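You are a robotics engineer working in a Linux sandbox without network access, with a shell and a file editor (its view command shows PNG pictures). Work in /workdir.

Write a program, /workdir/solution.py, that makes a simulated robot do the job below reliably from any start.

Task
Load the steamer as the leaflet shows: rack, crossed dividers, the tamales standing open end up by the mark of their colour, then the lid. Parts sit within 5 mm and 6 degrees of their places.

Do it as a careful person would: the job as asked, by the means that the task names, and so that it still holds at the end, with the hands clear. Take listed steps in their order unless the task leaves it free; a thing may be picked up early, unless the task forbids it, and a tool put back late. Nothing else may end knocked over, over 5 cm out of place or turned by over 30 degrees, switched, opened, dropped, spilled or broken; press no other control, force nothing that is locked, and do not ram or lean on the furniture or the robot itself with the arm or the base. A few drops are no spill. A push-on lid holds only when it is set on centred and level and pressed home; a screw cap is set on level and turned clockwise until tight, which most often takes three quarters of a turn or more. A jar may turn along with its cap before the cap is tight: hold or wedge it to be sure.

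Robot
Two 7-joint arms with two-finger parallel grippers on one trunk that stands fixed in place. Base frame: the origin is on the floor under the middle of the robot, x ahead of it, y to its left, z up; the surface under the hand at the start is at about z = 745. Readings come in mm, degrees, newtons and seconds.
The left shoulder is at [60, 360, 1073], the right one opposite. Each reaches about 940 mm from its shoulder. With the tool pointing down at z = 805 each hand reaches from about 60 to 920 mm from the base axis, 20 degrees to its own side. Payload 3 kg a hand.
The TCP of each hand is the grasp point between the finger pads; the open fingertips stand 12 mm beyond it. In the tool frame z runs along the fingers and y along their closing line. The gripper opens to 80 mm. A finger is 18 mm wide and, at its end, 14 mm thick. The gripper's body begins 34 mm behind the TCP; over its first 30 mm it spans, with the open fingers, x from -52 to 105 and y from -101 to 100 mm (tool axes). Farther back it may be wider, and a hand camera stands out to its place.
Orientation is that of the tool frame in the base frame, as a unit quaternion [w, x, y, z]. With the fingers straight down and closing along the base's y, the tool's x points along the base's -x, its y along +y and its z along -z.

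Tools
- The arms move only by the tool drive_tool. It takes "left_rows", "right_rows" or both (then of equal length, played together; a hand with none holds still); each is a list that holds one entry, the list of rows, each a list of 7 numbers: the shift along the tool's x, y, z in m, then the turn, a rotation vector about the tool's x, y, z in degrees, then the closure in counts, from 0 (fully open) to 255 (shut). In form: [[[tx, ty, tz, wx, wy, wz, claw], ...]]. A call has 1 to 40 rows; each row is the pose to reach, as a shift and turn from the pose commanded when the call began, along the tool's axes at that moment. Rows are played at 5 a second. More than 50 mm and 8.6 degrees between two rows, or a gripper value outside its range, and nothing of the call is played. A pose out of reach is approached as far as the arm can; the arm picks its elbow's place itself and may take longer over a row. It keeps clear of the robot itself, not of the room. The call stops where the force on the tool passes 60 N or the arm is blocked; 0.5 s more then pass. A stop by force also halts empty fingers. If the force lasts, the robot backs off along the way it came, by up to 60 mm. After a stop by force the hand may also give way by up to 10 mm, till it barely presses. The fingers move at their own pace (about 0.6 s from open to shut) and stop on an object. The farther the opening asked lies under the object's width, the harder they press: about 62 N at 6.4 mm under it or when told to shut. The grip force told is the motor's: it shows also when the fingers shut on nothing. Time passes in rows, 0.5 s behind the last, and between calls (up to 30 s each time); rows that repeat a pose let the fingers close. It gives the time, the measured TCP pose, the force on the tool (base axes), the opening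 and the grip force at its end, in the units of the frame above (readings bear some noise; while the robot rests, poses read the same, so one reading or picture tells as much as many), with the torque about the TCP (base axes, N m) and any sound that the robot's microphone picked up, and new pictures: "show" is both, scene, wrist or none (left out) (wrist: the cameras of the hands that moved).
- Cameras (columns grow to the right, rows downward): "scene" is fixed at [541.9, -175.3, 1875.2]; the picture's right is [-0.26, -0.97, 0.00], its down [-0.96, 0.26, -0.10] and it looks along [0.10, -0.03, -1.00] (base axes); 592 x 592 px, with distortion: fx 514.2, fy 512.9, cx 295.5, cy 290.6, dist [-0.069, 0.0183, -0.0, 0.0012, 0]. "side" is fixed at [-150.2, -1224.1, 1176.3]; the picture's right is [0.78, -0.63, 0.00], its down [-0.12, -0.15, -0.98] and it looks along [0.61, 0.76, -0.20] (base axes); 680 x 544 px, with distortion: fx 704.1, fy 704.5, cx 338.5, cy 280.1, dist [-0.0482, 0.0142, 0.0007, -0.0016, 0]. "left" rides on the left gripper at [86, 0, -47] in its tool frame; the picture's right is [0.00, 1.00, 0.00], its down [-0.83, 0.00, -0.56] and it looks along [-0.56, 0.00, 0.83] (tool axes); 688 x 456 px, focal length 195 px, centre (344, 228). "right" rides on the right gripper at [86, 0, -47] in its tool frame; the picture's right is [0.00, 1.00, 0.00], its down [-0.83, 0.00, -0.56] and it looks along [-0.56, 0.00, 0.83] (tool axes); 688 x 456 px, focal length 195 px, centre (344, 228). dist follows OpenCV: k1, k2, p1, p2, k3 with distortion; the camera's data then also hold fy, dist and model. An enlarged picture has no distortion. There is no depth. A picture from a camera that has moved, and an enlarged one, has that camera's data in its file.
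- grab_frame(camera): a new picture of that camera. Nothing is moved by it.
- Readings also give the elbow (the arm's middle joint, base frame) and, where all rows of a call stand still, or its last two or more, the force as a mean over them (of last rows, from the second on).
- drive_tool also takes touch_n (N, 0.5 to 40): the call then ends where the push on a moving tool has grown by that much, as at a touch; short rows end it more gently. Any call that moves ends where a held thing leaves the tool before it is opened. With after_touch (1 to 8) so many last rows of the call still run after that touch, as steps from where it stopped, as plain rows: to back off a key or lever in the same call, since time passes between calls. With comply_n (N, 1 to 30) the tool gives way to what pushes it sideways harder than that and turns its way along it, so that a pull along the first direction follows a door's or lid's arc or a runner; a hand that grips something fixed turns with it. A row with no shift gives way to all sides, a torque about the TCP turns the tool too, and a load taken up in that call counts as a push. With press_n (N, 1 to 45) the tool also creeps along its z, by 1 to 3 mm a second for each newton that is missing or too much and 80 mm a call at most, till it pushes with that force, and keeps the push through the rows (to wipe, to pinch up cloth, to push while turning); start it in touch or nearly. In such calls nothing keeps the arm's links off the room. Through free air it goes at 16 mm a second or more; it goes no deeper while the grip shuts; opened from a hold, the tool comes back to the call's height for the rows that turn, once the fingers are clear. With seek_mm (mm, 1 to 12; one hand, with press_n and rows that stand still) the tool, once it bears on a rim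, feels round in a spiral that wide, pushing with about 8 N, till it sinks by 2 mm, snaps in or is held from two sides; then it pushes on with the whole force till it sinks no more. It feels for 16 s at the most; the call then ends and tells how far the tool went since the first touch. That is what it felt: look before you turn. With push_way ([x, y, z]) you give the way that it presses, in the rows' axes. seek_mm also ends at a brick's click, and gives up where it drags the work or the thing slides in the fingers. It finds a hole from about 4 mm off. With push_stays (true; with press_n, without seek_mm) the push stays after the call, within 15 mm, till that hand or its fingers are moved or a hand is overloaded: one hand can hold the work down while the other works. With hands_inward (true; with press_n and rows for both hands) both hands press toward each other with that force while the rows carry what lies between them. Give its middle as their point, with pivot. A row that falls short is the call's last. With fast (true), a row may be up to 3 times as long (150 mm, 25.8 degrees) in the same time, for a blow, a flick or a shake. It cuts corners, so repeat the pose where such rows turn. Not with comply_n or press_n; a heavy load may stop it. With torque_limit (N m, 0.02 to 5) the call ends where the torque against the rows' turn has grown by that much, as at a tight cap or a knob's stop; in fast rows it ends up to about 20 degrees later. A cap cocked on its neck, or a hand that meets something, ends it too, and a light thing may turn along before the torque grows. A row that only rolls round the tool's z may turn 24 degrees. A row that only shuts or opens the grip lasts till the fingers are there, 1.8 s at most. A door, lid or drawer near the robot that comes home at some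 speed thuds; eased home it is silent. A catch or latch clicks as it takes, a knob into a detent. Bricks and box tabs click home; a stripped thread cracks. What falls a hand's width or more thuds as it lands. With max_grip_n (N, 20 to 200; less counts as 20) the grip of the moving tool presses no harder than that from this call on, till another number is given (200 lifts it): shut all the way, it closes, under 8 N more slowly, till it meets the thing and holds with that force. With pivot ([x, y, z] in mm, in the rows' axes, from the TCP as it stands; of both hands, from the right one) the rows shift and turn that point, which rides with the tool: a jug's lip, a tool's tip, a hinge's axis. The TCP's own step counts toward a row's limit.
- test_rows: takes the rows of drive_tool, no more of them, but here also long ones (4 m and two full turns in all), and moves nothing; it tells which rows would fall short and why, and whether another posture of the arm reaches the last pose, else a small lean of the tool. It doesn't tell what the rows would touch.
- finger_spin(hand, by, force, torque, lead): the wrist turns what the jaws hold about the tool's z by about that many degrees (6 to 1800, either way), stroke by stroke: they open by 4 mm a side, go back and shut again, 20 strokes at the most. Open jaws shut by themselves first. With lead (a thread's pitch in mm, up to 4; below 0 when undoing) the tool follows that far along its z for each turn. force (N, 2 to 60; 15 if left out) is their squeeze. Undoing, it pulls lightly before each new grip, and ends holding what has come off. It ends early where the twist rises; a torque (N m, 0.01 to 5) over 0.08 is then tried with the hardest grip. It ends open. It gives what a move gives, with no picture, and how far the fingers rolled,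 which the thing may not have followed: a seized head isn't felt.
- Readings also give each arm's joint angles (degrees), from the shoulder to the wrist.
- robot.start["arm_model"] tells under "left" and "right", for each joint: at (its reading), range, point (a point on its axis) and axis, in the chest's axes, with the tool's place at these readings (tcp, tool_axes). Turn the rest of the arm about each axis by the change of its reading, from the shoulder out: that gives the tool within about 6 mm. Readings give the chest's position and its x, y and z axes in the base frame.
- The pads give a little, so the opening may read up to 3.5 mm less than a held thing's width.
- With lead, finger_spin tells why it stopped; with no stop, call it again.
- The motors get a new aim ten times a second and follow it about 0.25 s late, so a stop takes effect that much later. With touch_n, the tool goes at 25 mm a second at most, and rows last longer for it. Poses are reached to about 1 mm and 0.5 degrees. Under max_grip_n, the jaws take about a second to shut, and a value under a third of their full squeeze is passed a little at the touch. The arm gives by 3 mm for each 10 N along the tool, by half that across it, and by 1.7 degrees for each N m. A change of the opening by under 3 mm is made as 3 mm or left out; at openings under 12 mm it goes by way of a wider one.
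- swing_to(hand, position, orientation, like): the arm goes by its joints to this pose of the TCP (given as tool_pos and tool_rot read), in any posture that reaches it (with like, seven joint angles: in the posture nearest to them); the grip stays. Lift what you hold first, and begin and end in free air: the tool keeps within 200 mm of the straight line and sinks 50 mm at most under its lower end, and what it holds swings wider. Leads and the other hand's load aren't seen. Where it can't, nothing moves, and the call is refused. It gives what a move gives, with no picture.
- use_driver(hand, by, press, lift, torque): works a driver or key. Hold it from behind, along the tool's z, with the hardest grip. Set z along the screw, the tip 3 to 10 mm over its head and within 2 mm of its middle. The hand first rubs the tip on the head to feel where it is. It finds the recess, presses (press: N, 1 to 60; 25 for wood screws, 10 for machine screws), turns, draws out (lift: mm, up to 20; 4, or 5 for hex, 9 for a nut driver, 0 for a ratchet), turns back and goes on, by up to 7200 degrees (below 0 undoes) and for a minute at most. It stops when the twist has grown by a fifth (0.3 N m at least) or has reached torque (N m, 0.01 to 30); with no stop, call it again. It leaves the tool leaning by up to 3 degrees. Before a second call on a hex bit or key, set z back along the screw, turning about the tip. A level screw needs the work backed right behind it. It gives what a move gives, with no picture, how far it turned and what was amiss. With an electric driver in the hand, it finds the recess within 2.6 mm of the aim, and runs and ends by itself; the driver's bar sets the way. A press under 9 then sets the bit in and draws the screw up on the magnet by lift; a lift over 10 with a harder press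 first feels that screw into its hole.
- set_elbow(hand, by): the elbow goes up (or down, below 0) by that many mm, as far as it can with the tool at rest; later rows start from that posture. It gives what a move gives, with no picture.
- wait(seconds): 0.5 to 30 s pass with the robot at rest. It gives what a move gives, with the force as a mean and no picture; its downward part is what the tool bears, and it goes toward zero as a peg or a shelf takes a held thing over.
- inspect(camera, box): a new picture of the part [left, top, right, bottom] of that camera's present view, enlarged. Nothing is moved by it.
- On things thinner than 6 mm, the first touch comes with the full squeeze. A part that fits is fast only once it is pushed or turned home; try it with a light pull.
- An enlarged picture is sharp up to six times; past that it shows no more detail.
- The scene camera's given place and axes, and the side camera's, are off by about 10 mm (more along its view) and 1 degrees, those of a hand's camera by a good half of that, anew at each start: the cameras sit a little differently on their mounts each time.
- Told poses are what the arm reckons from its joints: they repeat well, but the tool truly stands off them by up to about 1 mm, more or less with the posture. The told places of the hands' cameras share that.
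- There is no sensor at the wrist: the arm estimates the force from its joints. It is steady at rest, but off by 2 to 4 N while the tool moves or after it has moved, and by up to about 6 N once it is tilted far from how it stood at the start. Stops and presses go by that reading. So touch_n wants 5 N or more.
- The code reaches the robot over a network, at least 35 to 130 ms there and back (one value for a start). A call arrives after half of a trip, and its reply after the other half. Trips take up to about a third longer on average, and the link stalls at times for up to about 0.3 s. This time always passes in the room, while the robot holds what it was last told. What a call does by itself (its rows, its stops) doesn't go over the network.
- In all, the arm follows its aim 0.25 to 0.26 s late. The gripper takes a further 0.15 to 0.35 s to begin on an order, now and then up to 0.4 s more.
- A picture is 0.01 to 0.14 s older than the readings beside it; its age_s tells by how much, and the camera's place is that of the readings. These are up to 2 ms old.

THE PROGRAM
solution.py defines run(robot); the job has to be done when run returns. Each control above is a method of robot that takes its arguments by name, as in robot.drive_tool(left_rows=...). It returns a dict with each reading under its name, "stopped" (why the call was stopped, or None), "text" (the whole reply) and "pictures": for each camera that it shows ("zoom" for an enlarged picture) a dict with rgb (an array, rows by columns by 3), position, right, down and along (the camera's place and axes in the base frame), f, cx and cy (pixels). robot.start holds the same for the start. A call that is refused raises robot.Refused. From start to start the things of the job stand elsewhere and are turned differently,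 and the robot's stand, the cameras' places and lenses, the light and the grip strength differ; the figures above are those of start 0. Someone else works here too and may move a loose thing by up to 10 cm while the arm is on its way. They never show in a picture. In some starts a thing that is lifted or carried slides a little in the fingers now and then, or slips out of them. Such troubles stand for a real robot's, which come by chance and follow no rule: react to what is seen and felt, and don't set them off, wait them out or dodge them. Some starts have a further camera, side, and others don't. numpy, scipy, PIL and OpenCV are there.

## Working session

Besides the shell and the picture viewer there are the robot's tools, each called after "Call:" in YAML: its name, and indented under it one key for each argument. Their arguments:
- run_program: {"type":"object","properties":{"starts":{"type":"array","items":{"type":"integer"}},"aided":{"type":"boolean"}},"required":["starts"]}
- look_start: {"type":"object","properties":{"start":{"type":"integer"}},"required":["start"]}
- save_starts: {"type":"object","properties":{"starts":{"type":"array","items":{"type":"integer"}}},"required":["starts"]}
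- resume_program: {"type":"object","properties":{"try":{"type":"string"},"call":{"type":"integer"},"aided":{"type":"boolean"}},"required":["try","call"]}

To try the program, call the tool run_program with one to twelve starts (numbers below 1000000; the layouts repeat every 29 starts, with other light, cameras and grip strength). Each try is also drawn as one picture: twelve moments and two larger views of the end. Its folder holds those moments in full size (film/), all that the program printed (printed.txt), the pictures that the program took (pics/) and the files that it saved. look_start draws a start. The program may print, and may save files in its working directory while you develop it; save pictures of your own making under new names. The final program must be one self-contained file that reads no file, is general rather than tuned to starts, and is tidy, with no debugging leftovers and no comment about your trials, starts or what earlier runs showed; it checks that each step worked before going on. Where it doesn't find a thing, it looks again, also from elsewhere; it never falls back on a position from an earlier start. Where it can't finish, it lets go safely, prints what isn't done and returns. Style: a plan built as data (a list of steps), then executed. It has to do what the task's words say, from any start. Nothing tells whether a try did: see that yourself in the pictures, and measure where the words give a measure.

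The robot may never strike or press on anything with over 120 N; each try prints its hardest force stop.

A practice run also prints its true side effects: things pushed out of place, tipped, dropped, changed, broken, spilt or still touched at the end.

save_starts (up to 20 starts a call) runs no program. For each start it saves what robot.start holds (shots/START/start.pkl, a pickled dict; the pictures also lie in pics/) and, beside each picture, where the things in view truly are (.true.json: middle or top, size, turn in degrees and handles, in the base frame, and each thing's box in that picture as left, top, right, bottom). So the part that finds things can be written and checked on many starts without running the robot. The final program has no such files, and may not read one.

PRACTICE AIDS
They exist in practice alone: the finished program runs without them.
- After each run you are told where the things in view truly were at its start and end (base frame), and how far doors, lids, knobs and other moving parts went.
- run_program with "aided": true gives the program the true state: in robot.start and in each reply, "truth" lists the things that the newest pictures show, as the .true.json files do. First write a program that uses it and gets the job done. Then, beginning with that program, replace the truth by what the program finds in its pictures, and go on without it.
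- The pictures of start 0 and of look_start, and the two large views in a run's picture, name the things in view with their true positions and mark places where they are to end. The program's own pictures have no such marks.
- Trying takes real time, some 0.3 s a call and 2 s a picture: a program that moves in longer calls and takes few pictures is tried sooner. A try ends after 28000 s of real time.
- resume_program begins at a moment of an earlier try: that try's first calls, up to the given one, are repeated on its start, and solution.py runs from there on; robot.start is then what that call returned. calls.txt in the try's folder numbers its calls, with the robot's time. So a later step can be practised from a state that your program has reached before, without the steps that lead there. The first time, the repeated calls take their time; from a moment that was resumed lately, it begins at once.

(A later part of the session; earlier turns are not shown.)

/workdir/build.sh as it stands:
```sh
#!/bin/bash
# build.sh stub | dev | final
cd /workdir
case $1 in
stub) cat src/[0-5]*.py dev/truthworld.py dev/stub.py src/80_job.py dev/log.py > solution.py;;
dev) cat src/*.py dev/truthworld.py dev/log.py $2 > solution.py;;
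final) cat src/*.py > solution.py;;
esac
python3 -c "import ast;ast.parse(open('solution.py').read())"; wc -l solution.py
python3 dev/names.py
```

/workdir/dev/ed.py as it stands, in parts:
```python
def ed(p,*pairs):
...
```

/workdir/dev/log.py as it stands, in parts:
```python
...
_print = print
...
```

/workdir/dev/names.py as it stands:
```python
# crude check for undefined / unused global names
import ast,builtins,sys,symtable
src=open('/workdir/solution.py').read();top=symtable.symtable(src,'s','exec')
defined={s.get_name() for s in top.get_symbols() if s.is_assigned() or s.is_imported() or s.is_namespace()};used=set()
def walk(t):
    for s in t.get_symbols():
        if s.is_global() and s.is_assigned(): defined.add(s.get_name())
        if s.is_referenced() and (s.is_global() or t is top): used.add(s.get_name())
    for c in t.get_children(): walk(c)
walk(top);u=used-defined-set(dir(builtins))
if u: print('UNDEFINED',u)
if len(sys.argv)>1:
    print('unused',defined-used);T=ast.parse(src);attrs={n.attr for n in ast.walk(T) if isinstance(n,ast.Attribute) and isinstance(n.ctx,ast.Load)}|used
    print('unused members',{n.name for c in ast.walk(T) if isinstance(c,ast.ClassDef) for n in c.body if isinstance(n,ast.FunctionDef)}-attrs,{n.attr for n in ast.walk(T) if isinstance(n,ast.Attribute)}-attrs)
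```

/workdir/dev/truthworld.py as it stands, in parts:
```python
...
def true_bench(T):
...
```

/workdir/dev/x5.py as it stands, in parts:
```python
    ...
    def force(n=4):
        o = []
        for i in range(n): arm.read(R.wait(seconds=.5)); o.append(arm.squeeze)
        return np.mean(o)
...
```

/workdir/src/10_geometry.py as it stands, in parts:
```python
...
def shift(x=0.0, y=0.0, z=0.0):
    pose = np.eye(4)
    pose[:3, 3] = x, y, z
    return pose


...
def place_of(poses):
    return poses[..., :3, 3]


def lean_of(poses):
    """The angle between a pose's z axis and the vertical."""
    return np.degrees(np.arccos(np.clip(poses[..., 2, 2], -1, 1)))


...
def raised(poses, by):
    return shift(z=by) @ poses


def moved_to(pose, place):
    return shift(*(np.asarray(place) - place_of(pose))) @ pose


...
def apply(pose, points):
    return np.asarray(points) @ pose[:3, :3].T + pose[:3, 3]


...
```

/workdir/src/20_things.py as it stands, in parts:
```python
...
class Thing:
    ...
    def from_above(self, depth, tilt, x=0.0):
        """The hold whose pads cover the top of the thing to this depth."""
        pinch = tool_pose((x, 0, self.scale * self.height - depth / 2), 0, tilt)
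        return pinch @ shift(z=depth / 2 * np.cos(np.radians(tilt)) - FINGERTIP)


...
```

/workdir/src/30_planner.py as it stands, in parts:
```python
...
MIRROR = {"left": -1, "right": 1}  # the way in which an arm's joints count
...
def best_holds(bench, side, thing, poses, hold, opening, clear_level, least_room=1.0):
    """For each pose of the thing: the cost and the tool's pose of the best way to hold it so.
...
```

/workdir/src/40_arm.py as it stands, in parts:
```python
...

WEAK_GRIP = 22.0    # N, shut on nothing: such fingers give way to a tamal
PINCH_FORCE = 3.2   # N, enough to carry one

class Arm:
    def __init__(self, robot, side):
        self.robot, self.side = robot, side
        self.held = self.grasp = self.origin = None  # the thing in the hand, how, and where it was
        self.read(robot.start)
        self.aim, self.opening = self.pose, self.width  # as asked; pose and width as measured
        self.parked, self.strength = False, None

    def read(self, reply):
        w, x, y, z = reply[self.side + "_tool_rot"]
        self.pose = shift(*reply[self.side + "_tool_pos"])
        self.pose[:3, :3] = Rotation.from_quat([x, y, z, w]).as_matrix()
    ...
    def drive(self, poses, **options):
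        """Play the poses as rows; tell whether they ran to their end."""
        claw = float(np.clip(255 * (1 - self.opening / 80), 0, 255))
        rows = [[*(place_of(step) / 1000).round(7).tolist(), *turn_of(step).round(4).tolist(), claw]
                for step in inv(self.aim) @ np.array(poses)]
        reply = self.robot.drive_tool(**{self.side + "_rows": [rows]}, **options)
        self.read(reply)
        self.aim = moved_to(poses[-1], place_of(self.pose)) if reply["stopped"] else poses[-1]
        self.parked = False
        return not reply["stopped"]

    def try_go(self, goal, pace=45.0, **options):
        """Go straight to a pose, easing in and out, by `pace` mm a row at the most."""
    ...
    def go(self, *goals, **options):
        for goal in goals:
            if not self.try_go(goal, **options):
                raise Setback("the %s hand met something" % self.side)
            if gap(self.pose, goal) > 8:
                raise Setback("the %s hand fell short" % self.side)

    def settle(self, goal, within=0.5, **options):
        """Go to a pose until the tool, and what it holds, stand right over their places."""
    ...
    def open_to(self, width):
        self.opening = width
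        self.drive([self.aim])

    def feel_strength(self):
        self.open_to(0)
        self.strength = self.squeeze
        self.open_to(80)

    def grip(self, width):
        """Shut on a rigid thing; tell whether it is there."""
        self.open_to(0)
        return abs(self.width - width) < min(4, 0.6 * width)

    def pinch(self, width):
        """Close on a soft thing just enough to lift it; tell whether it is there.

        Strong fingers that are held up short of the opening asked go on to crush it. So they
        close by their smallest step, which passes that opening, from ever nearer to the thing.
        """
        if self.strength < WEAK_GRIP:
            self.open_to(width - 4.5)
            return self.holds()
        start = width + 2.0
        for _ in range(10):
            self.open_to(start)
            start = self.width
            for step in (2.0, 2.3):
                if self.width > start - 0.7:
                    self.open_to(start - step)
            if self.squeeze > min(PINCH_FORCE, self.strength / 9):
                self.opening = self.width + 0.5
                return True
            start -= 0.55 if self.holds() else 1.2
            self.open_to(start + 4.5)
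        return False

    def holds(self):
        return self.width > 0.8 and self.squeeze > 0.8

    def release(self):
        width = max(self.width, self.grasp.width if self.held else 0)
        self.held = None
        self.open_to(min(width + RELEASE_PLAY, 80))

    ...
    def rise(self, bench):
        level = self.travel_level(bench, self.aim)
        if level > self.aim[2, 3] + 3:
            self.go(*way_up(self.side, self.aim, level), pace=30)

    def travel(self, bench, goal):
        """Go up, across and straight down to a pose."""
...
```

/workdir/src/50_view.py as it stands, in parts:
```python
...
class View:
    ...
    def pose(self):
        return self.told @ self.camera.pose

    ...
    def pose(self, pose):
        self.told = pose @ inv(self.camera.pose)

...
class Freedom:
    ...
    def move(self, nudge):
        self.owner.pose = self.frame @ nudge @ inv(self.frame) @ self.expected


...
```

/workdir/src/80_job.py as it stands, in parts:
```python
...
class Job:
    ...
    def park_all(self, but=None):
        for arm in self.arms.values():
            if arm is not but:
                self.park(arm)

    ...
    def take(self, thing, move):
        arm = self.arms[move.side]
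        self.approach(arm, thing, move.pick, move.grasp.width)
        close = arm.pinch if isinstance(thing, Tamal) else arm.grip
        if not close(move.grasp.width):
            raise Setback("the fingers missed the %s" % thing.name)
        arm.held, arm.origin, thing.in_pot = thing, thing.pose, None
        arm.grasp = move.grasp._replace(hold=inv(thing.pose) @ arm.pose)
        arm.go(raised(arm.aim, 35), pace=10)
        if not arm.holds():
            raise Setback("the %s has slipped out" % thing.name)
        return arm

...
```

```bash
cd /workdir && ls dev runs | head -150; cat dev/x7.py; cat dev/x5.py; cat dev/log.py; cat dev/lg.sh; cat dev/truthworld.py
```

```text
dev:
base0.py
c1.py
c2.py
cal.pkl
dbg_lean.py
dims.json
dims.py
e1.py
e2.py
e3.py
ed.py
fake.py
layouts.py
lg.sh
lib.py
log.py
moves.py
names.py
plan_all.py
room.py
s1.py
s2.py
s3.py
s4.py
s5.py
s6.py
s7.py
show.py
stub.py
t.py
truthworld.py
x1.py
x2.py
x3.py
x4.py
x5.py
x6.py
x7.py

runs:
003_start0
004_start1
005_start1
005_start18
005_start24
006_start0
007_start0
008_start0
009_start0
010_start0
011_start0
011_start1
011_start18
011_start21
011_start23
011_start28
011_start4
011_start6
011_start7
011_start9
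012_start0
013_start0
014_start28
014_start5
015_start0
015_start14
015_start18
015_start24
015_start3
015_start4
015_start5
015_start7
016_start3
016_start7
017_start3
017_start7
018_start14
018_start3
018_start32
018_start36
018_start7
019_start3
019_start32
020_start3
020_start61
020_start90
021_start3
021_start36
021_start43
021_start61
021_start90
022_start3
022_start36
022_start90
023_start36
023_start90
024_start36
024_start61
024_start90
025_start90
026_start90
027_start32
027_start36
027_start61
027_start90
028_start29
028_start30
028_start36
028_start39
028_start45
028_start47
028_start48
028_start50
028_start51
028_start52
028_start53
028_start57
029_start3
029_start32
029_start5
029_start7
030_start3
031_start3
031_start30
031_start36
031_start5
031_start61
031_start7
032_start61
033_start61
034_start61
034_start90
035_start36
035_start61
035_start90
036_start61
036_start90
037_start90
038_start90
039_start61
039_start90
040_start61
041_start61
043_start61
044_start36
044_start61
045_start119
045_start148
045_start3

def _run(robot):
    job = Job(robot)
    seen = {(t['name'], tuple(t['centre'])): t for t in robot.start['truth']}
    job.bench = job.eyes.bench = b = true_bench(list(seen.values())); rng = np.random.default_rng(1)
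    for side in job.arms:
        arm = job.arms[side]; job.park_all(but=arm); arm.rise(b); arm.feel_strength(); _print('full', arm.strength, end=': ')
        for n, t in enumerate([t for t in b.things if 'tamal' in t.name and apply(inv(b.pose), place_of(t.pose))[1] * MIRROR[side] < 0 and lean_of(t.pose) < 5]):
            cc, p = best_holds(b, side, t, t.pose[None], t.from_above(10, (0, 15, 30)[n % 3]), 42, 0)
            if cc[0] == np.inf: continue
            arm.open_to(41); arm.travel(b, p[0]); arm.settle(p[0])
            for i in range(3):
                n0 = robot.n; ok = arm.pinch(26 * b.scale); o = (robot.n - n0 + 1) // 3, arm.width - 26 * b.scale, arm.squeeze
                arm.try_go(raised(p[0], 12), pace=10); f = arm.squeeze; arm.try_go(p[0], pace=3)
                _print('%d%+.1f/%.0f' % o + ('' if abs(f - o[2]) < 1.5 else '>%.0f' % f), end=' '); arm.release()
                if not ok or f < .8: break
                arm.open_to(41)
            _print('|', end=' ')
        _print(); arm.rise(b)

def _run(robot):
    job = Job(robot); R = robot.robot
    seen = {(t['name'], tuple(t['centre'])): t for t in robot.start['truth']}
    job.bench = job.eyes.bench = b = true_bench(list(seen.values())); k = b.scale
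    def force(n=4):
        o = []
        for i in range(n): arm.read(R.wait(seconds=.5)); o.append(arm.squeeze)
        return np.mean(o)
    def touch(start, enough):
        for _ in range(12):
            arm.open_to(start + 4); arm.open_to(start); start = arm.width
            for step in (1.9, 2.2):
                if arm.width > start - .7: arm.open_to(start - step)
            f = force(3) if arm.squeeze > .25 else 0
            if f > enough: break
            start -= .4 if f > .4 else .8
        return f
    side = 'right'; arm = job.arms[side]; job.park_all(but=arm); arm.rise(b); arm.feel_strength(); print('k', k, arm.strength)
    for n, t in enumerate([t for t in b.things if 'tamal' in t.name and apply(inv(b.pose), place_of(t.pose))[1] * MIRROR[side] < 0 and lean_of(t.pose) < 5]):
        cc, p = best_holds(b, side, t, t.pose[None], t.from_above(10, 0), 46, 0); p = p[0]
        if cc[0] == np.inf: continue
        arm.open_to(41); arm.travel(b, p); arm.settle(p)
        if n == 0:
            w = 26 * k
            for d in (3, 6, 10, 13, 16, 20, 25, 32, 40):
                arm.open_to(44); arm.go(raised(p, 10 - d), pace=5); f = touch(w + 7, 1.0); w = arm.width; _print('%d:%.1f/%.1f' % (d, w, f), end=' ')
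        elif n in (1, 2):
            arm.go(raised(p, 4), pace=5); f = touch(26 * k + 2.5, 1.0); arm.opening = arm.width + 1.2
            for d in range(6, 22, 2):
                arm.try_go(raised(p, 10 - d), pace=2); _print('%d:%.1f/%.1f/%.0f' % (d, arm.width, arm.squeeze, robot.last['right_wrist_force'][2]), end=' ')
                if robot.last['right_wrist_force'][2] > 12: break
        else:
            f = touch(26 * k + 2.8, (.5, .9, 1.4)[n - 3]); _print('%.1f/%.1f' % (arm.width, f), end=' '); arm.opening = arm.width + .8
            arm.try_go(raised(p, 10), pace=10); _print('%.1f' % force(), end=' ')
            arm.try_go(raised(p, 180), pace=30); _print('%.1f' % force(), end=' ')
            arm.try_go(shift(0, 200, 180) @ p); arm.try_go(raised(p, 180)); _print('%.1f' % force(), end=' ')
            arm.try_go(raised(p, 2), pace=20)
        arm.open_to(44); _print()
    arm.rise(b)


# ---- development logging ----
import pickle, sys, time
LOG = open('log.txt', 'w')
np.set_printoptions(precision=1, suppress=True, linewidth=220)
def note(*a):
    print(*a, file=LOG, flush=True)
class Spy:
    def __init__(s, robot):
        s.robot = robot; s.start = dict(robot.start); s.start['pictures'] = {c: robot.start['pictures'].get(c) or robot.grab_frame(camera=c)['pictures'][c] for c in ('scene', 'left', 'right')}; s.Refused = robot.Refused; s.n = 0; s.job = None; s.focus = None; s.truth = []; s.tn = 0
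    def __getattr__(s, name):
        def call(**kw):
            r = getattr(s.robot, name)(**kw); s.n += 1; s.last = r
            f = sys._getframe(1); st = []
            while f: st.append(f.f_code.co_name); f = f.f_back
            st = [x for x in st[:st.index('_run') if '_run' in st else None] if x not in ('open_to', 'drive', 'try_go', 'go', 'do', 'load', 'look_at', 'look', 'whole', 'run', '<module>', '_app', '_run_code', '_run_module_as_main')][:3]
            if name in ('inspect', 'grab_frame'):
                s.truth = (r.get('truth') or []) + (s.truth if s.tn == s.n - 1 else []); s.tn = s.n
                p = dict(r['pictures']['zoom' if name == 'inspect' else kw['camera']]); rgb = p.pop('rgb'); j = s.job
                p.update(cam=kw['camera'], truth=r.get('truth'), stack=st, png=cv2.imencode('.png', rgb)[1])
                if j:
                    p['arms'] = {k: (a.pose, a.width, a.held and j.bench.things.index(a.held), a.grasp and a.grasp.hold) for k, a in j.arms.items()}
                    p['corr'] = {k: (c.pose, c.cast) for k, c in j.eyes.cameras.items()}
                    if j.bench: p['bench'] = (j.bench.pose, j.bench.scale, [(t.name, t.pose, t.in_pot, t.stretch) for t in j.bench.things]); p['focus'] = getattr(s, 'focus', None)
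                pickle.dump(p, open('p%04d.pkl' % s.n, 'wb')); note(s.n, name, kw['camera'], *st)
            else:
                side = kw.get('hand') or ('left' if 'left_rows' in kw else 'right')
                extra = [l[:110] for l in r['text'].split('\n') if l.strip() and not l.startswith(('left_', 'right_', 'chest', 'time_s', 'truth')) and 'joints allow' not in l and 'stops so' not in l]
                note(s.n, r['time_s'], side[0], *st, np.array(r[side + '_tool_pos']), 'F', np.array(r[side + '_wrist_force']), 'w', r[side + '_gripper_width'], r[side + '_finger_force'], 'q', np.round(r[side + '_joint angles']).astype(int), *extra)
                if r['stopped'] and 'pinch' not in st or any('ound' in e or 'thud' in e for e in extra): print('  !', s.n, side, *st, np.array(r[side + '_wrist_force']), [e[:50] for e in extra][:2])
            return r
        return call
_job_init = Job.__init__
def _init(self, robot):
    _job_init(self, robot); robot.job = self
Job.__init__ = _init
_approach = Job.approach
def _app(self, arm, thing, *a):
    SPY.focus = self.bench.things.index(thing); note('== approach', thing.name, arm.side, 'lean', round(180 - lean_of(a[0])))
    return _approach(self, arm, thing, *a)
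Job.approach = _app
def terr(t):
    b = SPY.job.bench; c = [x for x in SPY.truth if x['name'].endswith(t.name)]
    if not c: return t.name + ' ?'
    m = t.middle(t.pose); x = min(c, key=lambda x: norm(x['centre'] - m)); s = '%s err %s lean %.1f/%d' % (t.name, m - x['centre'], lean_of(t.pose), x['tilt'])
    if isinstance(t, (Pot, Divider)): s += ' yaw %.1f' % ((heading(t.pose[:3, 0]) - x['yaw'] + 45) % 90 - 45)
    if t is not b.pot and b.pot.is_under(t.pose): s += ' inpot %s' % apply(inv(b.pot.pose), m)
    return s
def _wrap(cls, name, after):
    f = getattr(cls, name)
    def _app(*a, **k):
        t0 = time.process_time(); r = f(*a, **k); after(r, time.process_time() - t0, *a); return r
    setattr(cls, name, _app)
_wrap(Eyes, 'match', lambda r, dt, e, t, v, *a: note('   match', t.name, '%.2f' % r, len(v), '%.1fs' % dt))
_wrap(Eyes, 'measure', lambda r, dt, e, t, *a: e.bench.things and note('   measure', terr(t)))
_wrap(Eyes, 'measure_held', lambda r, dt, e, arm, *a: note('   held', apply(inv(arm.pose), arm.held.middle(arm.held.pose)), *[terr(t) for t in (arm.held, *a)]))
_print = print
def print(*a, **k):
    _print(*a, **k)
    if not k: note('##', *a)
_run = run
def run(robot):
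    global SPY
    SPY = Spy(robot)
    try: _run(SPY)
    except Exception as e:
        import traceback; note(traceback.format_exc()); print('CRASH', repr(e), [(f.name, f.lineno) for f in traceback.extract_tb(e.__traceback__)[-3:]])
#!/bin/bash
# lg.sh run : compact vision log
awk '/inspect/{n=$1} /^   match/{m=m" "$(NF-2)} /^   (measure|held)/{sub(/^ +/,"");print n,m,$0;m=""} /^(==|##)/{print m,$0;m=""} / (pinch|grip) /{x=$0;sub(/.* w /,"",x);sub(/ q .*/,"",x);print $1,$2,"close",x}' /workdir/runs/$1/log.txt | sed -E 's/ +/ /g;s/\[ /[/g;s/ \]/]/g;s/ tamal//;s/ divider//;s/measure /m /;s/ err//g;s/ lean / /g'


def true_pose(t, bench):
    c = np.array(t['centre'], float); h = t['size'][2] if t['tilt'] < 12 else max(t['size'])
    if 'tamal' in t['name']: h = 103 * bench.scale
    yaw = t['yaw'] + (90 if 'pot' in t['name'] else 0)
    if 'tamal' in t['name'] and t['tilt'] > 12:
        return moved_to(bench.pose, c) @ turn(x=-t['tilt']) @ shift(z=-h / 2)
    return shift(*c) @ turn(z=yaw) @ shift(z=-h / 2)


def true_bench(T):
    D = sorted([t for t in T if 'divider' in t['name']], key=lambda t: t['name'])
    lo, up = [np.array(t['centre']) for t in D]
    O = (lo + up) / 2; k = np.mean([D[0]['size'][0] / 162] + [max(t['size']) / 233.3 for t in T if 'pot' in t['name']])
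    O[2] = np.mean([t['centre'][2] - k * h / 2 for t in T for n, h in (('pot', 150), ('rack', 52), ('divider', 93)) if n in t['name']] + [D[0]['foot_top_z'][0]])
    b = Bench(Table('table', 1.0, shift(*O) @ turn(z=heading(lo - up) - 90)), k)
    for t in T:
        n = t['name'].replace('steamer ', '')
        b.things.append(Tamal(n.split()[0], k) if 'tamal' in n else {'pot': Pot, 'rack': Rack}.get(n, Divider)(n, k)); b.things[-1].pose = true_pose(t, b)
    b.things.append(Lid('lid', k, b.at(-4, -262)))
    return b
```

```bash
cd /workdir && cat dev/ed.py && cat > /tmp/e.py <<'EOF'
import sys; sys.path.insert(0,'dev')
from ed import ed
ed('src/40_arm.py',
 ('WEAK_GRIP = 22.0', '\n\n\nclass Arm'), 'TOUCH, FLANK_GRIP, TAPER_GRIP = 1.0, 3.0, 4.2  # N between the fingers, on a tamal',
 'self.parked, self.strength = False, None', 'self.parked = False',
 ('    def feel_strength', '    def grip('), '',
 ('    def pinch(', '    def holds('), '''    def pinch(self, width, force):
        """Close on a soft thing with little more than this force; tell whether it is there.

        Fingers that are held up short of the opening asked go on to crush it. So they close
        by their smallest step, which passes that opening, from ever nearer to the thing.
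        """
        start = width + 3.0
        for _ in range(10):
            self.open_to(start)
            start = self.width
            for step in (2.0, 2.3):
                if self.width > start - 0.7:
                    self.open_to(start - step)
            if self.squeeze > force:
                self.hold_still()
                return True
            start -= 0.55 if self.squeeze > 0.4 else 1.0
            self.open_to(start + 4.5)
        return False

    def hold_still(self):
        """Ask for an opening so little wider that the fingers neither move nor press on."""
        self.opening = self.width + 1.0

    def wedge(self, force):
        """Slide the fingers down a tapering thing until they press with this force."""
        for _ in range(12):
            if self.squeeze < force:
                self.drive([raised(self.aim, -1.2)])
                self.hold_still()

''')
ed('src/80_job.py', '            arm.feel_strength()\n', '')
EOF
python3 /tmp/e.py; sed -n 1,20p src/40_arm.py; sed -n 66,110p src/40_arm.py; grep -v '^[0-9]' runs/047_start119/log.txt | head; cat runs/047_start119/printed.txt runs/047_start3/printed.txt runs/047_start7/printed.txt
```

```text
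def ed(p,*pairs):
    p='/workdir/'+p;s=open(p).read()
    for a,b in zip(pairs[::2],pairs[1::2]):
        if isinstance(a,tuple):
            i=s.index(a[0]);j=s.index(a[1],i+1) if a[1] else len(s);s=s[:i]+b+s[j:]
        else:
            assert s.count(a)>=1,('missing',a);s=s.replace(a,b)
    open(p,'w').write(s)


# ---------------------------------------------------------------------------
# The arms
# ---------------------------------------------------------------------------

TOUCH, FLANK_GRIP, TAPER_GRIP = 1.0, 3.0, 4.2  # N between the fingers, on a tamal


class Arm:
    def __init__(self, robot, side):
        self.robot, self.side = robot, side
        self.held = self.grasp = self.origin = None  # the thing in the hand, how, and where it was
        self.read(robot.start)
        self.aim, self.opening = self.pose, self.width  # as asked; pose and width as measured
        self.parked = False

    def read(self, reply):
        w, x, y, z = reply[self.side + "_tool_rot"]
        self.pose = shift(*reply[self.side + "_tool_pos"])
            self.go(raised(goal, 0.6 * (attempt % 2)), **options)
            if norm((apply(self.pose, points) - apply(goal, points))[:, :2], axis=1).max() < within:
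                return
            within += 0.05

    def open_to(self, width):
        self.opening = width
        self.drive([self.aim])

    def grip(self, width):
        """Shut on a rigid thing; tell whether it is there."""
        self.open_to(0)
        return abs(self.width - width) < min(4, 0.6 * width)

    def pinch(self, width, force):
        """Close on a soft thing with little more than this force; tell whether it is there.

        Fingers that are held up short of the opening asked go on to crush it. So they close
        by their smallest step, which passes that opening, from ever nearer to the thing.
        """
        start = width + 3.0
        for _ in range(10):
            self.open_to(start)
            start = self.width
            for step in (2.0, 2.3):
                if self.width > start - 0.7:
                    self.open_to(start - step)
            if self.squeeze > force:
                self.hold_still()
                return True
            start -= 0.55 if self.squeeze > 0.4 else 1.0
            self.open_to(start + 4.5)
        return False

    def hold_still(self):
        """Ask for an opening so little wider that the fingers neither move nor press on."""
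        self.opening = self.width + 1.0

    def wedge(self, force):
        """Slide the fingers down a tapering thing until they press with this force."""
        for _ in range(12):
            if self.squeeze < force:
                self.drive([raised(self.aim, -1.2)])
                self.hold_still()

## k 1.0245617098738973 26.3
##   ! 139 right touch [-0.3 -0.7  0.1] ['stopped in row 1 (right hand): the held thing left']
##   ! 221 right touch [-0.7 -0.3  0.6] ['stopped in row 1 (right hand): the held thing left']
k 1.0245617098738973 26.3
3:23.7/1.6 6:24.4/2.0 10:25.8/1.6 13:26.7/1.3 16:27.4/1.7 20:29.0/1.1   ! 139 right touch [-0.3 -0.7  0.1] ['stopped in row 1 (right hand): the held thing left']
25:30.1/2.3 32:31.5/1.1 40:31.5/1.8 
6:24.4/1.8/0 8:24.4/2.1/2 10:24.6/3.1/4 12:24.8/3.5/4 14:25.1/4.6/6 16:25.1/4.8/7 18:25.3/5.4/7 20:25.3/5.6/9 
  ! 221 right touch [-0.7 -0.3  0.6] ['stopped in row 1 (right hand): the held thing left']
6:19.6/2.5/-0 8:19.6/2.2/3 10:19.6/2.3/5 12:19.8/2.6/6 14:20.0/3.6/6 16:20.2/4.4/8 18:20.5/5.1/8 20:15.4/16.8/8 
26.0/1.9 1.8 0.0 0.1 
26.0/1.4 1.1 0.1 0.1 
25.5/1.6 1.9 0.0 0.1 
k 1.0245617098738973 45.8
3:24.3/1.8 6:25.5/1.0 10:26.8/1.7 13:27.4/2.5 16:28.2/4.9 20:29.6/2.3 25:31.3/2.1 32:32.0/3.9 40:32.4/2.2 
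6:25.1/3.1/2 8:25.1/2.7/5 10:25.4/4.2/9 12:25.6/5.7/11 14:25.9/7.8/14 
6:25.5/2.8/1 8:25.7/4.2/3 10:25.6/3.9/7 12:25.9/5.9/8 14:26.3/7.2/12 16:26.7/9.3/11 18:26.7/9.2/16 
27.0/3.0 2.7 2.3 2.5 
26.7/3.4 3.2 3.3 3.5 
25.7/6.3 6.3 6.3 6.2 
k 1.0623686981738132 16.7
  ! 38 right touch [0.4 0.4 0.8] ['stopped in row 1 (right hand): the held thing left']
3:24.8/1.3   ! 55 right touch [-0.4  1.1  1.7] ['stopped in row 1 (right hand): the held thing left']
6:25.9/1.3   ! 78 right touch [-0.5  0.1  1.8] ['stopped in row 1 (right hand): the held thing left']
10:27.1/1.1   ! 98 right touch [0.2 0.4 1.6] ['stopped in row 1 (right hand): the held thing left']
13:27.9/1.4   ! 115 right touch [-0.1  0.8  4.1] ['stopped in row 1 (right hand): the held thing left']
16:29.1/1.1   ! 132 right touch [-0.1  1.5  3.6] ['stopped in row 1 (right hand): the held thing left']
20:30.2/1.2 25:32.2/1.1   ! 163 right touch [-0.1  1.2  3. ] ['stopped in row 1 (right hand): the held thing left']
32:33.4/1.2   ! 183 right touch [-1.2  1.8  3.8] ['stopped in row 1 (right hand): the held thing left']
40:33.6/1.2 
6:25.7/1.4/1 8:25.8/2.1/2 10:26.1/1.7/3 12:26.3/3.0/5 14:26.5/3.0/6 16:27.2/4.6/8   ! 210 right [-0.3  0.9  2.2] ['stopped in row 2 (right hand): the held thing left']
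18:26.9/0.1/2 20:26.9/0.6/3 
  ! 230 right touch [0.4 2.  2.2] ['stopped in row 1 (right hand): the held thing left']
6:25.4/1.2/2 8:25.6/2.0/5 10:25.8/2.7/6 12:26.0/2.6/6 14:26.4/3.1/9 16:22.4/11.4/8 18:26.7/0.0/2 20:26.7/0.1/1 
28.0/0.5 0.1 0.1 0.1 
26.8/1.0 0.1 0.1 0.1 
  ! 288 right touch [0.7 0.9 3.4] ['stopped in row 1 (right hand): the held thing left']
  ! 291 right touch [0.8 0.9 3.4] ['stopped in row 1 (right hand): the held thing left']
26.6/1.4 0.1 0.1 0.1 
```

```bash
cd /workdir && cat > dev/x7.py <<'EOF'

def _run(robot):
    job = Job(robot)
    seen = {(t['name'], tuple(t['centre'])): t for t in robot.start['truth']}
    job.bench = job.eyes.bench = b = true_bench(list(seen.values())); rng = np.random.default_rng(1)
    for side in job.arms:
        arm = job.arms[side]; job.park_all(but=arm); arm.rise(b)
        for n, t in enumerate([t for t in b.things if 'tamal' in t.name and apply(inv(b.pose), place_of(t.pose))[1] * MIRROR[side] < 0 and lean_of(t.pose) < 5]):
            cc, p = best_holds(b, side, t, t.pose[None], t.from_above(10, (0, 15, 30)[n % 3]), 42, 0)
            if cc[0] == np.inf: continue
            p = shift(*rng.normal(0, .6, 3)) @ p[0]
            arm.open_to(41); arm.travel(b, raised(p, 4)); arm.settle(raised(p, 4))
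            for i in range(2):
                n0 = robot.n; ok = arm.pinch(25 * b.scale, TOUCH); n1 = robot.n; f0 = arm.squeeze
                arm.wedge(TAPER_GRIP); o = (n1 - n0 + 1) // 3, f0, 10 + p[2, 3] - arm.pose[2, 3], arm.squeeze; q = moved_to(p, place_of(arm.pose))
                arm.try_go(raised(p, 35), pace=10)
                if i:
                    arm.try_go(raised(p, 150), pace=30); arm.try_go(shift(-60, 100 * MIRROR[side], 150) @ p); robot.wait(seconds=20); arm.try_go(raised(p, 150)); arm.try_go(raised(p, 35), pace=30)
                f = arm.squeeze; arm.try_go(raised(q, 3), pace=8)
                _print('%d/%.0f d%.0f %.1f>%.1f' % (*o, f), end=' '); arm.release()
                if not ok or f < .8: break
                arm.open_to(41); arm.go(raised(p, 4))
            _print('|', end=' ')
        _print(); arm.rise(b)
EOF
./build.sh dev dev/x7.py
```

```text
1650 solution.py
```

Call:
run_program:
  starts: [119,3,7,148]
  aided: true

```text
start 119: the program ran to its end; ended at 903 s after 575 calls; force stops 0; side effects: none; picture: runs/048_start119/film.png
truly, at the start (base frame, mm): steamer pot middle [720.0, -81.0, 840.0], turned -94.0 degrees; steamer rack middle [826.0, 174.0, 790.0], turned -91.0 degrees; lower divider middle [819.0, 48.0, 811.0], turned -1.0 degrees; upper divider middle [815.0, -225.0, 811.0], turned -1.0 degrees; green tamal middle [612.0, -408.0, 816.0], turned -91.0 degrees; green tamal middle [614.0, -270.0, 816.0], turned -91.0 degrees; green tamal middle [688.0, 163.0, 816.0], turned -91.0 degrees; red tamal middle [681.0, -340.0, 816.0], turned -91.0 degrees; red tamal middle [687.0, 94.0, 816.0], turned -91.0 degrees; red tamal middle [622.0, 233.0, 816.0], turned -91.0 degrees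; pink tamal middle [682.0, -271.0, 816.0], turned -91.0 degrees; pink tamal middle [724.0, 310.0, 806.0], turned 142.0 degrees; pink tamal middle [621.0, 164.0, 816.0], turned -91.0 degrees; yellow tamal middle [706.0, -441.0, 816.0], turned -84.0 degrees; yellow tamal middle [613.0, -339.0, 816.0], turned -91.0 degrees; yellow tamal middle [620.0, 95.0, 816.0], turned -91.0 degrees
truly, at the end (base frame, mm): steamer pot middle [720.0, -81.0, 840.0], turned -94.0 degrees; steamer rack middle [826.0, 174.0, 790.0], turned -91.0 degrees; lower divider middle [819.0, 47.0, 811.0], turned -1.0 degrees; upper divider middle [815.0, -225.0, 811.0], turned -1.0 degrees; green tamal middle [612.0, -407.0, 816.0], turned -96.0 degrees; green tamal middle [614.0, -271.0, 816.0], turned -91.0 degrees; green tamal middle [687.0, 162.0, 816.0], turned -91.0 degrees; red tamal middle [679.0, -341.0, 816.0], turned -90.0 degrees; red tamal middle [687.0, 94.0, 816.0], turned -91.0 degrees; red tamal middle [622.0, 234.0, 816.0], turned -91.0 degrees; pink tamal middle [681.0, -271.0, 816.0], turned -86.0 degrees; pink tamal middle [724.0, 310.0, 806.0], turned 142.0 degrees; pink tamal middle [621.0, 164.0, 816.0], turned -90.0 degrees; yellow tamal middle [708.0, -442.0, 816.0], turned -88.0 degrees; yellow tamal middle [612.0, -340.0, 816.0], turned -90.0 degrees; yellow tamal middle [620.0, 94.0, 816.0], turned -91.0 degrees
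3/1 d14 4.8>4.0 3/2 d13 5.2>4.0 | 3/2 d11 4.4>4.7 3/2 d11 5.1>4.4 | 3/2 d14 4.8>5.1 3/1 d11 4.4>3.8 | 3/2 d12 4.4>4.3 4/2 d11 4.2>3.9 | 3/2 d11 4.2>4.6 3/2 d12 4.4>4.0 | 2/2 d13 5.2>5.0 2/1 d15 4.3>4.6 | 
3/1 d12 4.7>4.4 3/2 d11 4.4>4.2 | 2/1 d14 4.4>4.0 3/2 d12 4.3>4.8 | 3/1 d12 4.4>4.8 3/1 d13 4.2>3.2 | 4/2 d10 4.4>4.0 3/1 d11 4.5>4.1 | 2/1 d14 4.8>4.3 3/1 d13 4.2>4.8 |

start 3: the program ran to its end; ended at 738 s after 413 calls; force stops 0; side effects: none; picture: runs/048_start3/film.png
truly, at the start (base frame, mm): steamer pot middle [720.0, -81.0, 840.0], turned -94.0 degrees; steamer rack middle [826.0, 174.0, 790.0], turned -91.0 degrees; lower divider middle [819.0, 48.0, 811.0], turned -1.0 degrees; upper divider middle [815.0, -225.0, 811.0], turned -1.0 degrees; green tamal middle [612.0, -408.0, 816.0], turned -91.0 degrees; green tamal middle [614.0, -270.0, 816.0], turned -91.0 degrees; green tamal middle [688.0, 163.0, 816.0], turned -91.0 degrees; red tamal middle [681.0, -340.0, 816.0], turned -91.0 degrees; red tamal middle [687.0, 94.0, 816.0], turned -91.0 degrees; red tamal middle [622.0, 233.0, 816.0], turned -91.0 degrees; pink tamal middle [682.0, -271.0, 816.0], turned -91.0 degrees; pink tamal middle [724.0, 310.0, 806.0], turned 142.0 degrees; pink tamal middle [621.0, 164.0, 816.0], turned -91.0 degrees; yellow tamal middle [706.0, -441.0, 816.0], turned -84.0 degrees; yellow tamal middle [613.0, -339.0, 816.0], turned -91.0 degrees; yellow tamal middle [620.0, 95.0, 816.0], turned -91.0 degrees
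truly, at the end (base frame, mm): steamer pot middle [720.0, -81.0, 840.0], turned -94.0 degrees; steamer rack middle [826.0, 174.0, 790.0], turned -91.0 degrees; lower divider middle [819.0, 47.0, 811.0], turned -1.0 degrees; upper divider middle [815.0, -225.0, 811.0], turned -1.0 degrees; green tamal middle [611.0, -408.0, 816.0], turned -93.0 degrees; green tamal middle [613.0, -271.0, 816.0], turned -91.0 degrees; green tamal middle [687.0, 163.0, 816.0], turned -91.0 degrees; red tamal middle [680.0, -340.0, 816.0], turned -90.0 degrees; red tamal middle [687.0, 95.0, 816.0], turned -91.0 degrees; red tamal middle [621.0, 232.0, 816.0], turned -91.0 degrees; pink tamal middle [681.0, -271.0, 816.0], turned -89.0 degrees; pink tamal middle [724.0, 310.0, 806.0], turned 142.0 degrees; pink tamal middle [621.0, 165.0, 816.0], turned -91.0 degrees; yellow tamal middle [705.0, -443.0, 816.0], turned -86.0 degrees; yellow tamal middle [613.0, -338.0, 816.0], turned -91.0 degrees; yellow tamal middle [620.0, 96.0, 816.0], turned -91.0 degrees
2/1 d9 6.1>4.9 2/3 d9 4.8>4.8 | 1/1 d9 4.4>4.0 1/2 d9 4.2>3.7 | 2/2 d8 5.2>4.3 1/1 d10 5.1>4.4 | 2/3 d8 5.6>4.8 2/3 d7 4.7>3.7 | 2/2 d9 4.5>3.5 2/3 d8 5.0>3.9 | 1/1 d9 4.2>4.5 2/2 d8 4.9>4.0 | 
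2/2 d9 4.3>4.2 2/3 d8 4.8>3.9 | 2/3 d9 6.5>4.4 2/2 d9 5.0>4.9 | 2/3 d9 5.3>4.0 2/3 d7 4.3>3.1 | 3/2 d10 5.4>5.1 2/2 d9 5.0>4.2 | 2/2 d9 4.4>4.3 2/3 d8 5.8>3.8 |

start 7: the program ran to its end; ended at 1115 s after 694 calls; force stops 0; side effects: ts tamal yellow0 on the floor; picture: runs/048_start7/film.png
truly, at the start (base frame, mm): steamer pot middle [773.0, -39.0, 828.0], turned -90.0 degrees; steamer rack middle [852.0, 235.0, 776.0], turned -90.0 degrees; lower divider middle [847.0, 104.0, 798.0], turned 0.0 degrees; upper divider middle [849.0, -182.0, 798.0], turned 0.0 degrees; green tamal middle [672.0, -401.0, 803.0], turned 136.0 degrees; green tamal middle [642.0, -229.0, 803.0], turned -90.0 degrees; green tamal middle [709.0, 222.0, 803.0], turned -90.0 degrees; red tamal middle [712.0, -301.0, 803.0], turned -90.0 degrees; red tamal middle [710.0, 150.0, 803.0], turned -90.0 degrees; red tamal middle [639.0, 293.0, 803.0], turned -90.0 degrees; pink tamal middle [712.0, -229.0, 803.0], turned -90.0 degrees; pink tamal middle [707.0, 334.0, 803.0], turned -178.0 degrees; pink tamal middle [639.0, 221.0, 803.0], turned -90.0 degrees; yellow tamal middle [766.0, -425.0, 803.0], turned -106.0 degrees; yellow tamal middle [642.0, -301.0, 803.0], turned -90.0 degrees; yellow tamal middle [640.0, 150.0, 803.0], turned -90.0 degrees
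truly, at the end (base frame, mm): steamer pot middle [773.0, -39.0, 828.0], turned -90.0 degrees; steamer rack middle [852.0, 235.0, 776.0], turned -90.0 degrees; lower divider middle [848.0, 104.0, 798.0], turned 0.0 degrees; upper divider middle [849.0, -182.0, 798.0], turned 0.0 degrees; green tamal middle [673.0, -400.0, 803.0], turned 135.0 degrees; green tamal middle [640.0, -230.0, 803.0], turned -90.0 degrees; green tamal middle [709.0, 222.0, 803.0], turned -90.0 degrees; red tamal middle [712.0, -302.0, 803.0], turned -90.0 degrees; red tamal middle [709.0, 150.0, 803.0], turned -90.0 degrees; red tamal middle [638.0, 292.0, 803.0], turned -89.0 degrees; pink tamal middle [712.0, -229.0, 803.0], turned -85.0 degrees; pink tamal middle [706.0, 334.0, 803.0], turned -178.0 degrees; pink tamal middle [638.0, 221.0, 803.0], turned -90.0 degrees; yellow tamal middle [772.0, -711.0, 10.0], turned -176.0 degrees; yellow tamal middle [643.0, -300.0, 803.0], turned -89.0 degrees; yellow tamal middle [640.0, 148.0, 803.0], turned -90.0 degrees
4/2 d14 4.2>4.2 3/1 d16 4.4>4.8 | 3/1 d14 4.9>4.2 2/1 d15 4.3>4.2 | 4/2 d13 4.3>4.1 3/1 d12 4.2>3.9 | 3/1 d16 4.2>4.7 3/1 d14 4.3>3.8 | 4/2 d14 4.4>4.4 4/2 d11 4.4>4.4 |   ! 288 right rise travel [-1.3  1.3  1.6] ['heard: thud, thud']
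3/1 d15 4.5>4.7 3/2 d14 4.4>4.9 | 
3/1 d16 4.5>5.2 3/2 d16 6.2>4.6 | 3/2 d14 4.3>4.2 4/2 d13 4.2>4.1 | 3/2 d16 4.5>4.3 2/1 d17 4.4>4.1 | 3/1 d16 4.5>4.4 3/1 d15 4.9>4.4 | 3/1 d16 4.7>4.4 4/2 d15 4.5>4.3 | 2/1 d17 4.5>4.2 4/2 d14 4.5>3.8 |

start 148: the program ran to its end; ended at 771 s after 454 calls; force stops 0; side effects: none; picture: runs/048_start148/film.png
truly, at the start (base frame, mm): steamer pot middle [720.0, -81.0, 840.0], turned -94.0 degrees; steamer rack middle [826.0, 174.0, 790.0], turned -91.0 degrees; lower divider middle [819.0, 48.0, 811.0], turned -1.0 degrees; upper divider middle [815.0, -225.0, 811.0], turned -1.0 degrees; green tamal middle [612.0, -408.0, 816.0], turned -91.0 degrees; green tamal middle [614.0, -270.0, 816.0], turned -91.0 degrees; green tamal middle [688.0, 163.0, 816.0], turned -91.0 degrees; red tamal middle [681.0, -340.0, 816.0], turned -91.0 degrees; red tamal middle [687.0, 94.0, 816.0], turned -91.0 degrees; red tamal middle [622.0, 233.0, 816.0], turned -91.0 degrees; pink tamal middle [682.0, -271.0, 816.0], turned -91.0 degrees; pink tamal middle [724.0, 310.0, 806.0], turned 142.0 degrees; pink tamal middle [621.0, 164.0, 816.0], turned -91.0 degrees; yellow tamal middle [706.0, -441.0, 816.0], turned -84.0 degrees; yellow tamal middle [613.0, -339.0, 816.0], turned -91.0 degrees; yellow tamal middle [620.0, 95.0, 816.0], turned -91.0 degrees
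truly, at the end (base frame, mm): steamer pot middle [720.0, -81.0, 840.0], turned -94.0 degrees; steamer rack middle [826.0, 174.0, 790.0], turned -91.0 degrees; lower divider middle [819.0, 47.0, 811.0], turned -1.0 degrees; upper divider middle [815.0, -225.0, 811.0], turned -1.0 degrees; green tamal middle [611.0, -408.0, 816.0], turned -95.0 degrees; green tamal middle [613.0, -269.0, 816.0], turned -91.0 degrees; green tamal middle [687.0, 163.0, 816.0], turned -90.0 degrees; red tamal middle [680.0, -341.0, 816.0], turned -90.0 degrees; red tamal middle [686.0, 93.0, 816.0], turned -91.0 degrees; red tamal middle [621.0, 233.0, 816.0], turned -91.0 degrees; pink tamal middle [681.0, -271.0, 816.0], turned -86.0 degrees; pink tamal middle [724.0, 310.0, 806.0], turned 142.0 degrees; pink tamal middle [620.0, 164.0, 816.0], turned -91.0 degrees; yellow tamal middle [705.0, -441.0, 816.0], turned -86.0 degrees; yellow tamal middle [612.0, -339.0, 816.0], turned -91.0 degrees; yellow tamal middle [619.0, 95.0, 816.0], turned -91.0 degrees
2/1 d12 5.0>4.0 3/2 d9 4.2>4.3 | 2/1 d12 5.0>5.0 2/1 d12 4.3>4.4 | 2/1 d9 4.2>3.0 2/2 d10 4.2>4.0 | 3/3 d8 4.3>4.2 2/1 d14 5.0>4.9 | 2/1 d13 4.5>4.7 3/2 d9 4.5>4.2 | 1/2 d11 4.4>3.6 1/2 d11 4.5>4.1 | 
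3/3 d8 4.2>4.0 1/2 d12 4.2>4.1 | 1/2 d11 4.3>3.4 2/2 d13 5.1>4.6 | 2/2 d9 4.9>3.1 2/2 d11 4.4>4.9 | 2/2 d9 5.0>3.5 1/1 d12 4.2>4.2 | 2/2 d8 4.7>2.7 1/1 d10 4.4>3.8 |
```

```bash
cd /workdir && cat > /tmp/e.py <<'EOF'
import sys; sys.path.insert(0,'dev')
from ed import ed
ed('src/40_arm.py',
 '    def holds(', '''    def close_on(self, thing, width):
        """Take a thing between the fingers in the way that suits it; tell whether it is there."""
        if not isinstance(thing, Tamal):
            return self.grip(width)
        if thing.fallen:
            return self.pinch(width, FLANK_GRIP)
        self.go(raised(self.aim, 4))
        return self.pinch(width - 1, TOUCH) and self.wedge(TAPER_GRIP)

    def holds(''',
 '''                self.hold_still()

    def close_on''', '''                self.hold_still()
        return self.squeeze > 0.7 * force

    def close_on''')
ed('src/80_job.py', '''        close = arm.pinch if isinstance(thing, Tamal) else arm.grip
        if not close(move.grasp.width):''', '''        if not arm.close_on(thing, move.grasp.width):''')
EOF
python3 /tmp/e.py; cat dev/x2.py dev/show.py dev/lib.py; ls runs/031_start*/ | grep -c pkl; for r in runs/031_*; do echo $r; cat $r/printed.txt | cut -c1-200 | head -20; done
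```

```text
_look_in = Job.look_in
def _li(self, arm, thing):
    thing.least_likeness = -1; _look_in(self, arm, thing); del thing.least_likeness
Job.look_in = _li
# show.py name run cols width n... : pictures with the focus thing (as believed at that time)
from lib import *
ims=[]
for n in sys.argv[5:]:
    p=rec(sys.argv[2],int(n));E=state(p);v=view(p,E.cameras);t=E.bench.things[p['focus']]
    ims.append(label(draw(v,E.sights([t],[v])),n))
sheet(sys.argv[1],ims,int(sys.argv[3]),int(sys.argv[4]))
import glob,sys
sys.path.insert(0,'/workdir/dev')
for _f in sorted(glob.glob('/workdir/src/*.py'))+['/workdir/dev/truthworld.py']: exec(compile(open(_f).read(),_f,'exec'))
import pickle,time
np.set_printoptions(precision=2,suppress=True,linewidth=200)
def old(s,n,corr=np.eye(4)):
    p=pickle.load(open(f'/workdir/runs/011_start{s}/{n}.pkl','rb'));return View(p['cam'],p,corr)
def oldbench(s): return true_bench(pickle.load(open(f'/workdir/runs/011_start{s}/truth.pkl','rb')))
def dots(im,uv,c=(255,0,0),r=1):
    for u in np.reshape(uv,(-1,2)):
        if np.all(abs(u)<5000):
            if r: cv2.circle(im,tuple(np.round(u*16).astype(int).tolist()),int(16*r),c,-1,cv2.LINE_AA,4)
            elif 0<=u[0]<im.shape[1]-1 and 0<=u[1]<im.shape[0]-1: im[round(u[1]),round(u[0])]=c
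    return im
def sheet(name,ims,cols,w=None):
    if w: ims=[cv2.resize(i,(w,round(w*i.shape[0]/i.shape[1])),interpolation=cv2.INTER_AREA if w<i.shape[1] else cv2.INTER_CUBIC) for i in ims]
    H=max(i.shape[0] for i in ims);W=max(i.shape[1] for i in ims);o=np.zeros((H*-(-len(ims)//cols),W*cols,3),np.uint8)
    for n,i in enumerate(ims): o[n//cols*H:,n%cols*W:][:i.shape[0],:i.shape[1]]=i if i.ndim==3 else i[...,None]
    cv2.imwrite(f'/workdir/v/{name}.png',o[...,::-1])
def label(im,t): cv2.putText(im,str(t),(3,16),0,.55,(0,0,0),3);cv2.putText(im,str(t),(3,16),0,.55,(255,255,255),1);return im
def rec(run,n):
    p=pickle.load(open(f'/workdir/runs/{run}/p{n:04d}.pkl','rb'));p['rgb']=cv2.imdecode(p['png'],1);p['n']=n;return p
def recs(run):
    for f in sorted(glob.glob(f'/workdir/runs/{run}/p[0-9]*.pkl')): yield rec(run,int(f[-8:-4]))
class Cam:
    def __init__(s,name=''): s.pose=np.eye(4);s.name=name;s.cast=np.zeros(3)
def cams(): return {n:Cam(n) for n in('scene','left','right')}
def view(p,C):
    v=View(C[p['cam']],p,[Hand(a[0],a[1]) for a in p.get('arms',{}).values()]);v.p=p;v.rgb=p['rgb'];return v
def draw(v,sights,within=None,z=1):
    im=cv2.resize(v.rgb,None,fx=z,fy=z,interpolation=cv2.INTER_CUBIC)
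    for t,w,e in sights:
        if w is v and len(e):
            dots(im,(v.trace(e,t.pose,t.scale)[0]+.5)*z-.5,(0,255,255))
            if within:
                px,wt=snap(t,v,e,within);dots(im,(px[norm(wt,axis=1)>0]+.5)*z-.5,(255,0,255))
    return im
def vec(P): return np.r_[place_of(P),turn_of(P)]
def calcams(run):
    C=cams()
    for k,p in pickle.load(open('/workdir/dev/cal.pkl','rb'))[run].items(): C[k].pose=p
    return C
def state(p):
    C=cams()
    for k,(a,b) in p['corr'].items(): C[k].pose,C[k].cast=a,b
    bp,k,T=p['bench'];b=Bench(Table('table',1.,bp),k)
    for n,pose,ip,st in T:
        t=Tamal(n.split()[0],k) if 'tamal' in n else {'pot':Pot,'rack':Rack,'lid':Lid}.get(n,Divider)(n,k);t.pose,t.in_pot,t.stretch=pose,ip,st;b.things.append(t)
    E=Eyes.__new__(Eyes);E.bench=b;E.cameras=C;E.arms={}
    return E
def tpose(t,truth,b):
    c=[x for x in truth or [] if x['name'].endswith(t.name)]
    return c and min(c,key=lambda x:norm(x['centre']-t.middle(t.pose)))
331
runs/031_start3
runs/031_start30
runs/031_start36
stand green tamal 3: the green tamal has moved
  ! 286 right lower set_down [-0.4  0.7 -2.2] ['stopped in row 12 (right hand): the force on the t']
stand green tamal 3: the green tamal does not go down
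  ! 310 right lower set_down [-0.5 -0.1 -3.2] ['stopped in row 12 (right hand): the force on the t']
stand green tamal 3: the green tamal does not go down
  ! 339 right lower set_down [-0.9  1.  -1.8] ['stopped in row 12 (right hand): the force on the t']
stand green tamal 3: the green tamal does not go down
Not done: stand green tamal 3; stand red tamal 1; stand red tamal 2; stand red tamal 3; stand pink tamal 1; stand pink tamal 2; stand pink tamal 3; stand yellow tamal 1; stand yellow tamal 2; stand ye
runs/031_start5
runs/031_start61
  ! 152 right pinch take [0.4 0.  0.4] ['stopped in row 2 (right hand): the held thing left']
stand green tamal 1: the green tamal has slipped out
  ! 185 right pinch take [ 0.7  0.8 -0.9] ['stopped in row 2 (right hand): the held thing left']
stand green tamal 1: the green tamal has slipped out
stand green tamal 1: the fingers missed the green tamal
  ! 247 right pinch take [ 0. -1. -2.] ['stopped in row 2 (right hand): the held thing left']
stand green tamal 1: the green tamal has slipped out
Not done: stand green tamal 1; stand green tamal 2; stand green tamal 3; stand red tamal 1; stand red tamal 2; stand red tamal 3; stand pink tamal 1; stand pink tamal 2; stand pink tamal 3; stand yell
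runs/031_start7
  ! 255 right travel set_down [-0.6  1.5  2.9] ['stopped in row 10 (right hand): the held thing lef']
stand red tamal 1: the right hand met something
stand red tamal 1: the red tamal does not show
stand red tamal 1: the red tamal does not show
stand red tamal 1: the red tamal does not show
Not done: stand red tamal 1; stand red tamal 2; stand red tamal 3; stand pink tamal 1; stand pink tamal 2; stand pink tamal 3; stand yellow tamal 1; stand yellow tamal 2; stand yellow tamal 3; put on 
```

View /workdir/start0/pics/000_scene.png

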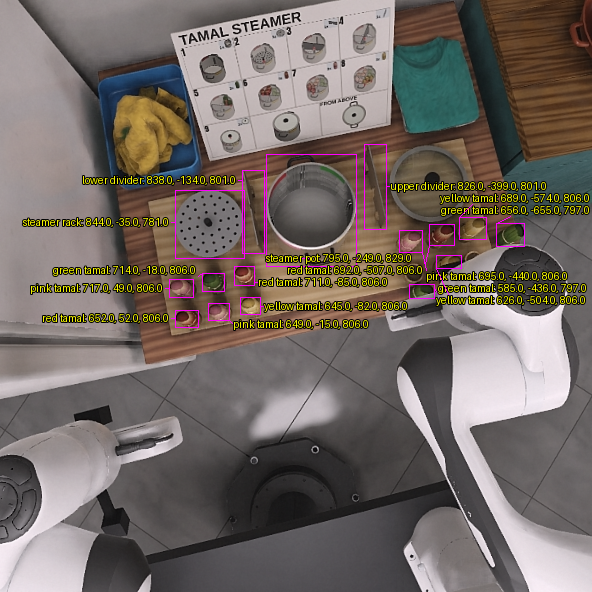

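```bash
cd /workdir && ./build.sh dev dev/x2.py; df -h . | tail -1; du -sh runs
```

```text
1640 solution.py
/dev/vda        252G  4.3G   77G   6% /
2.7G	runs
```

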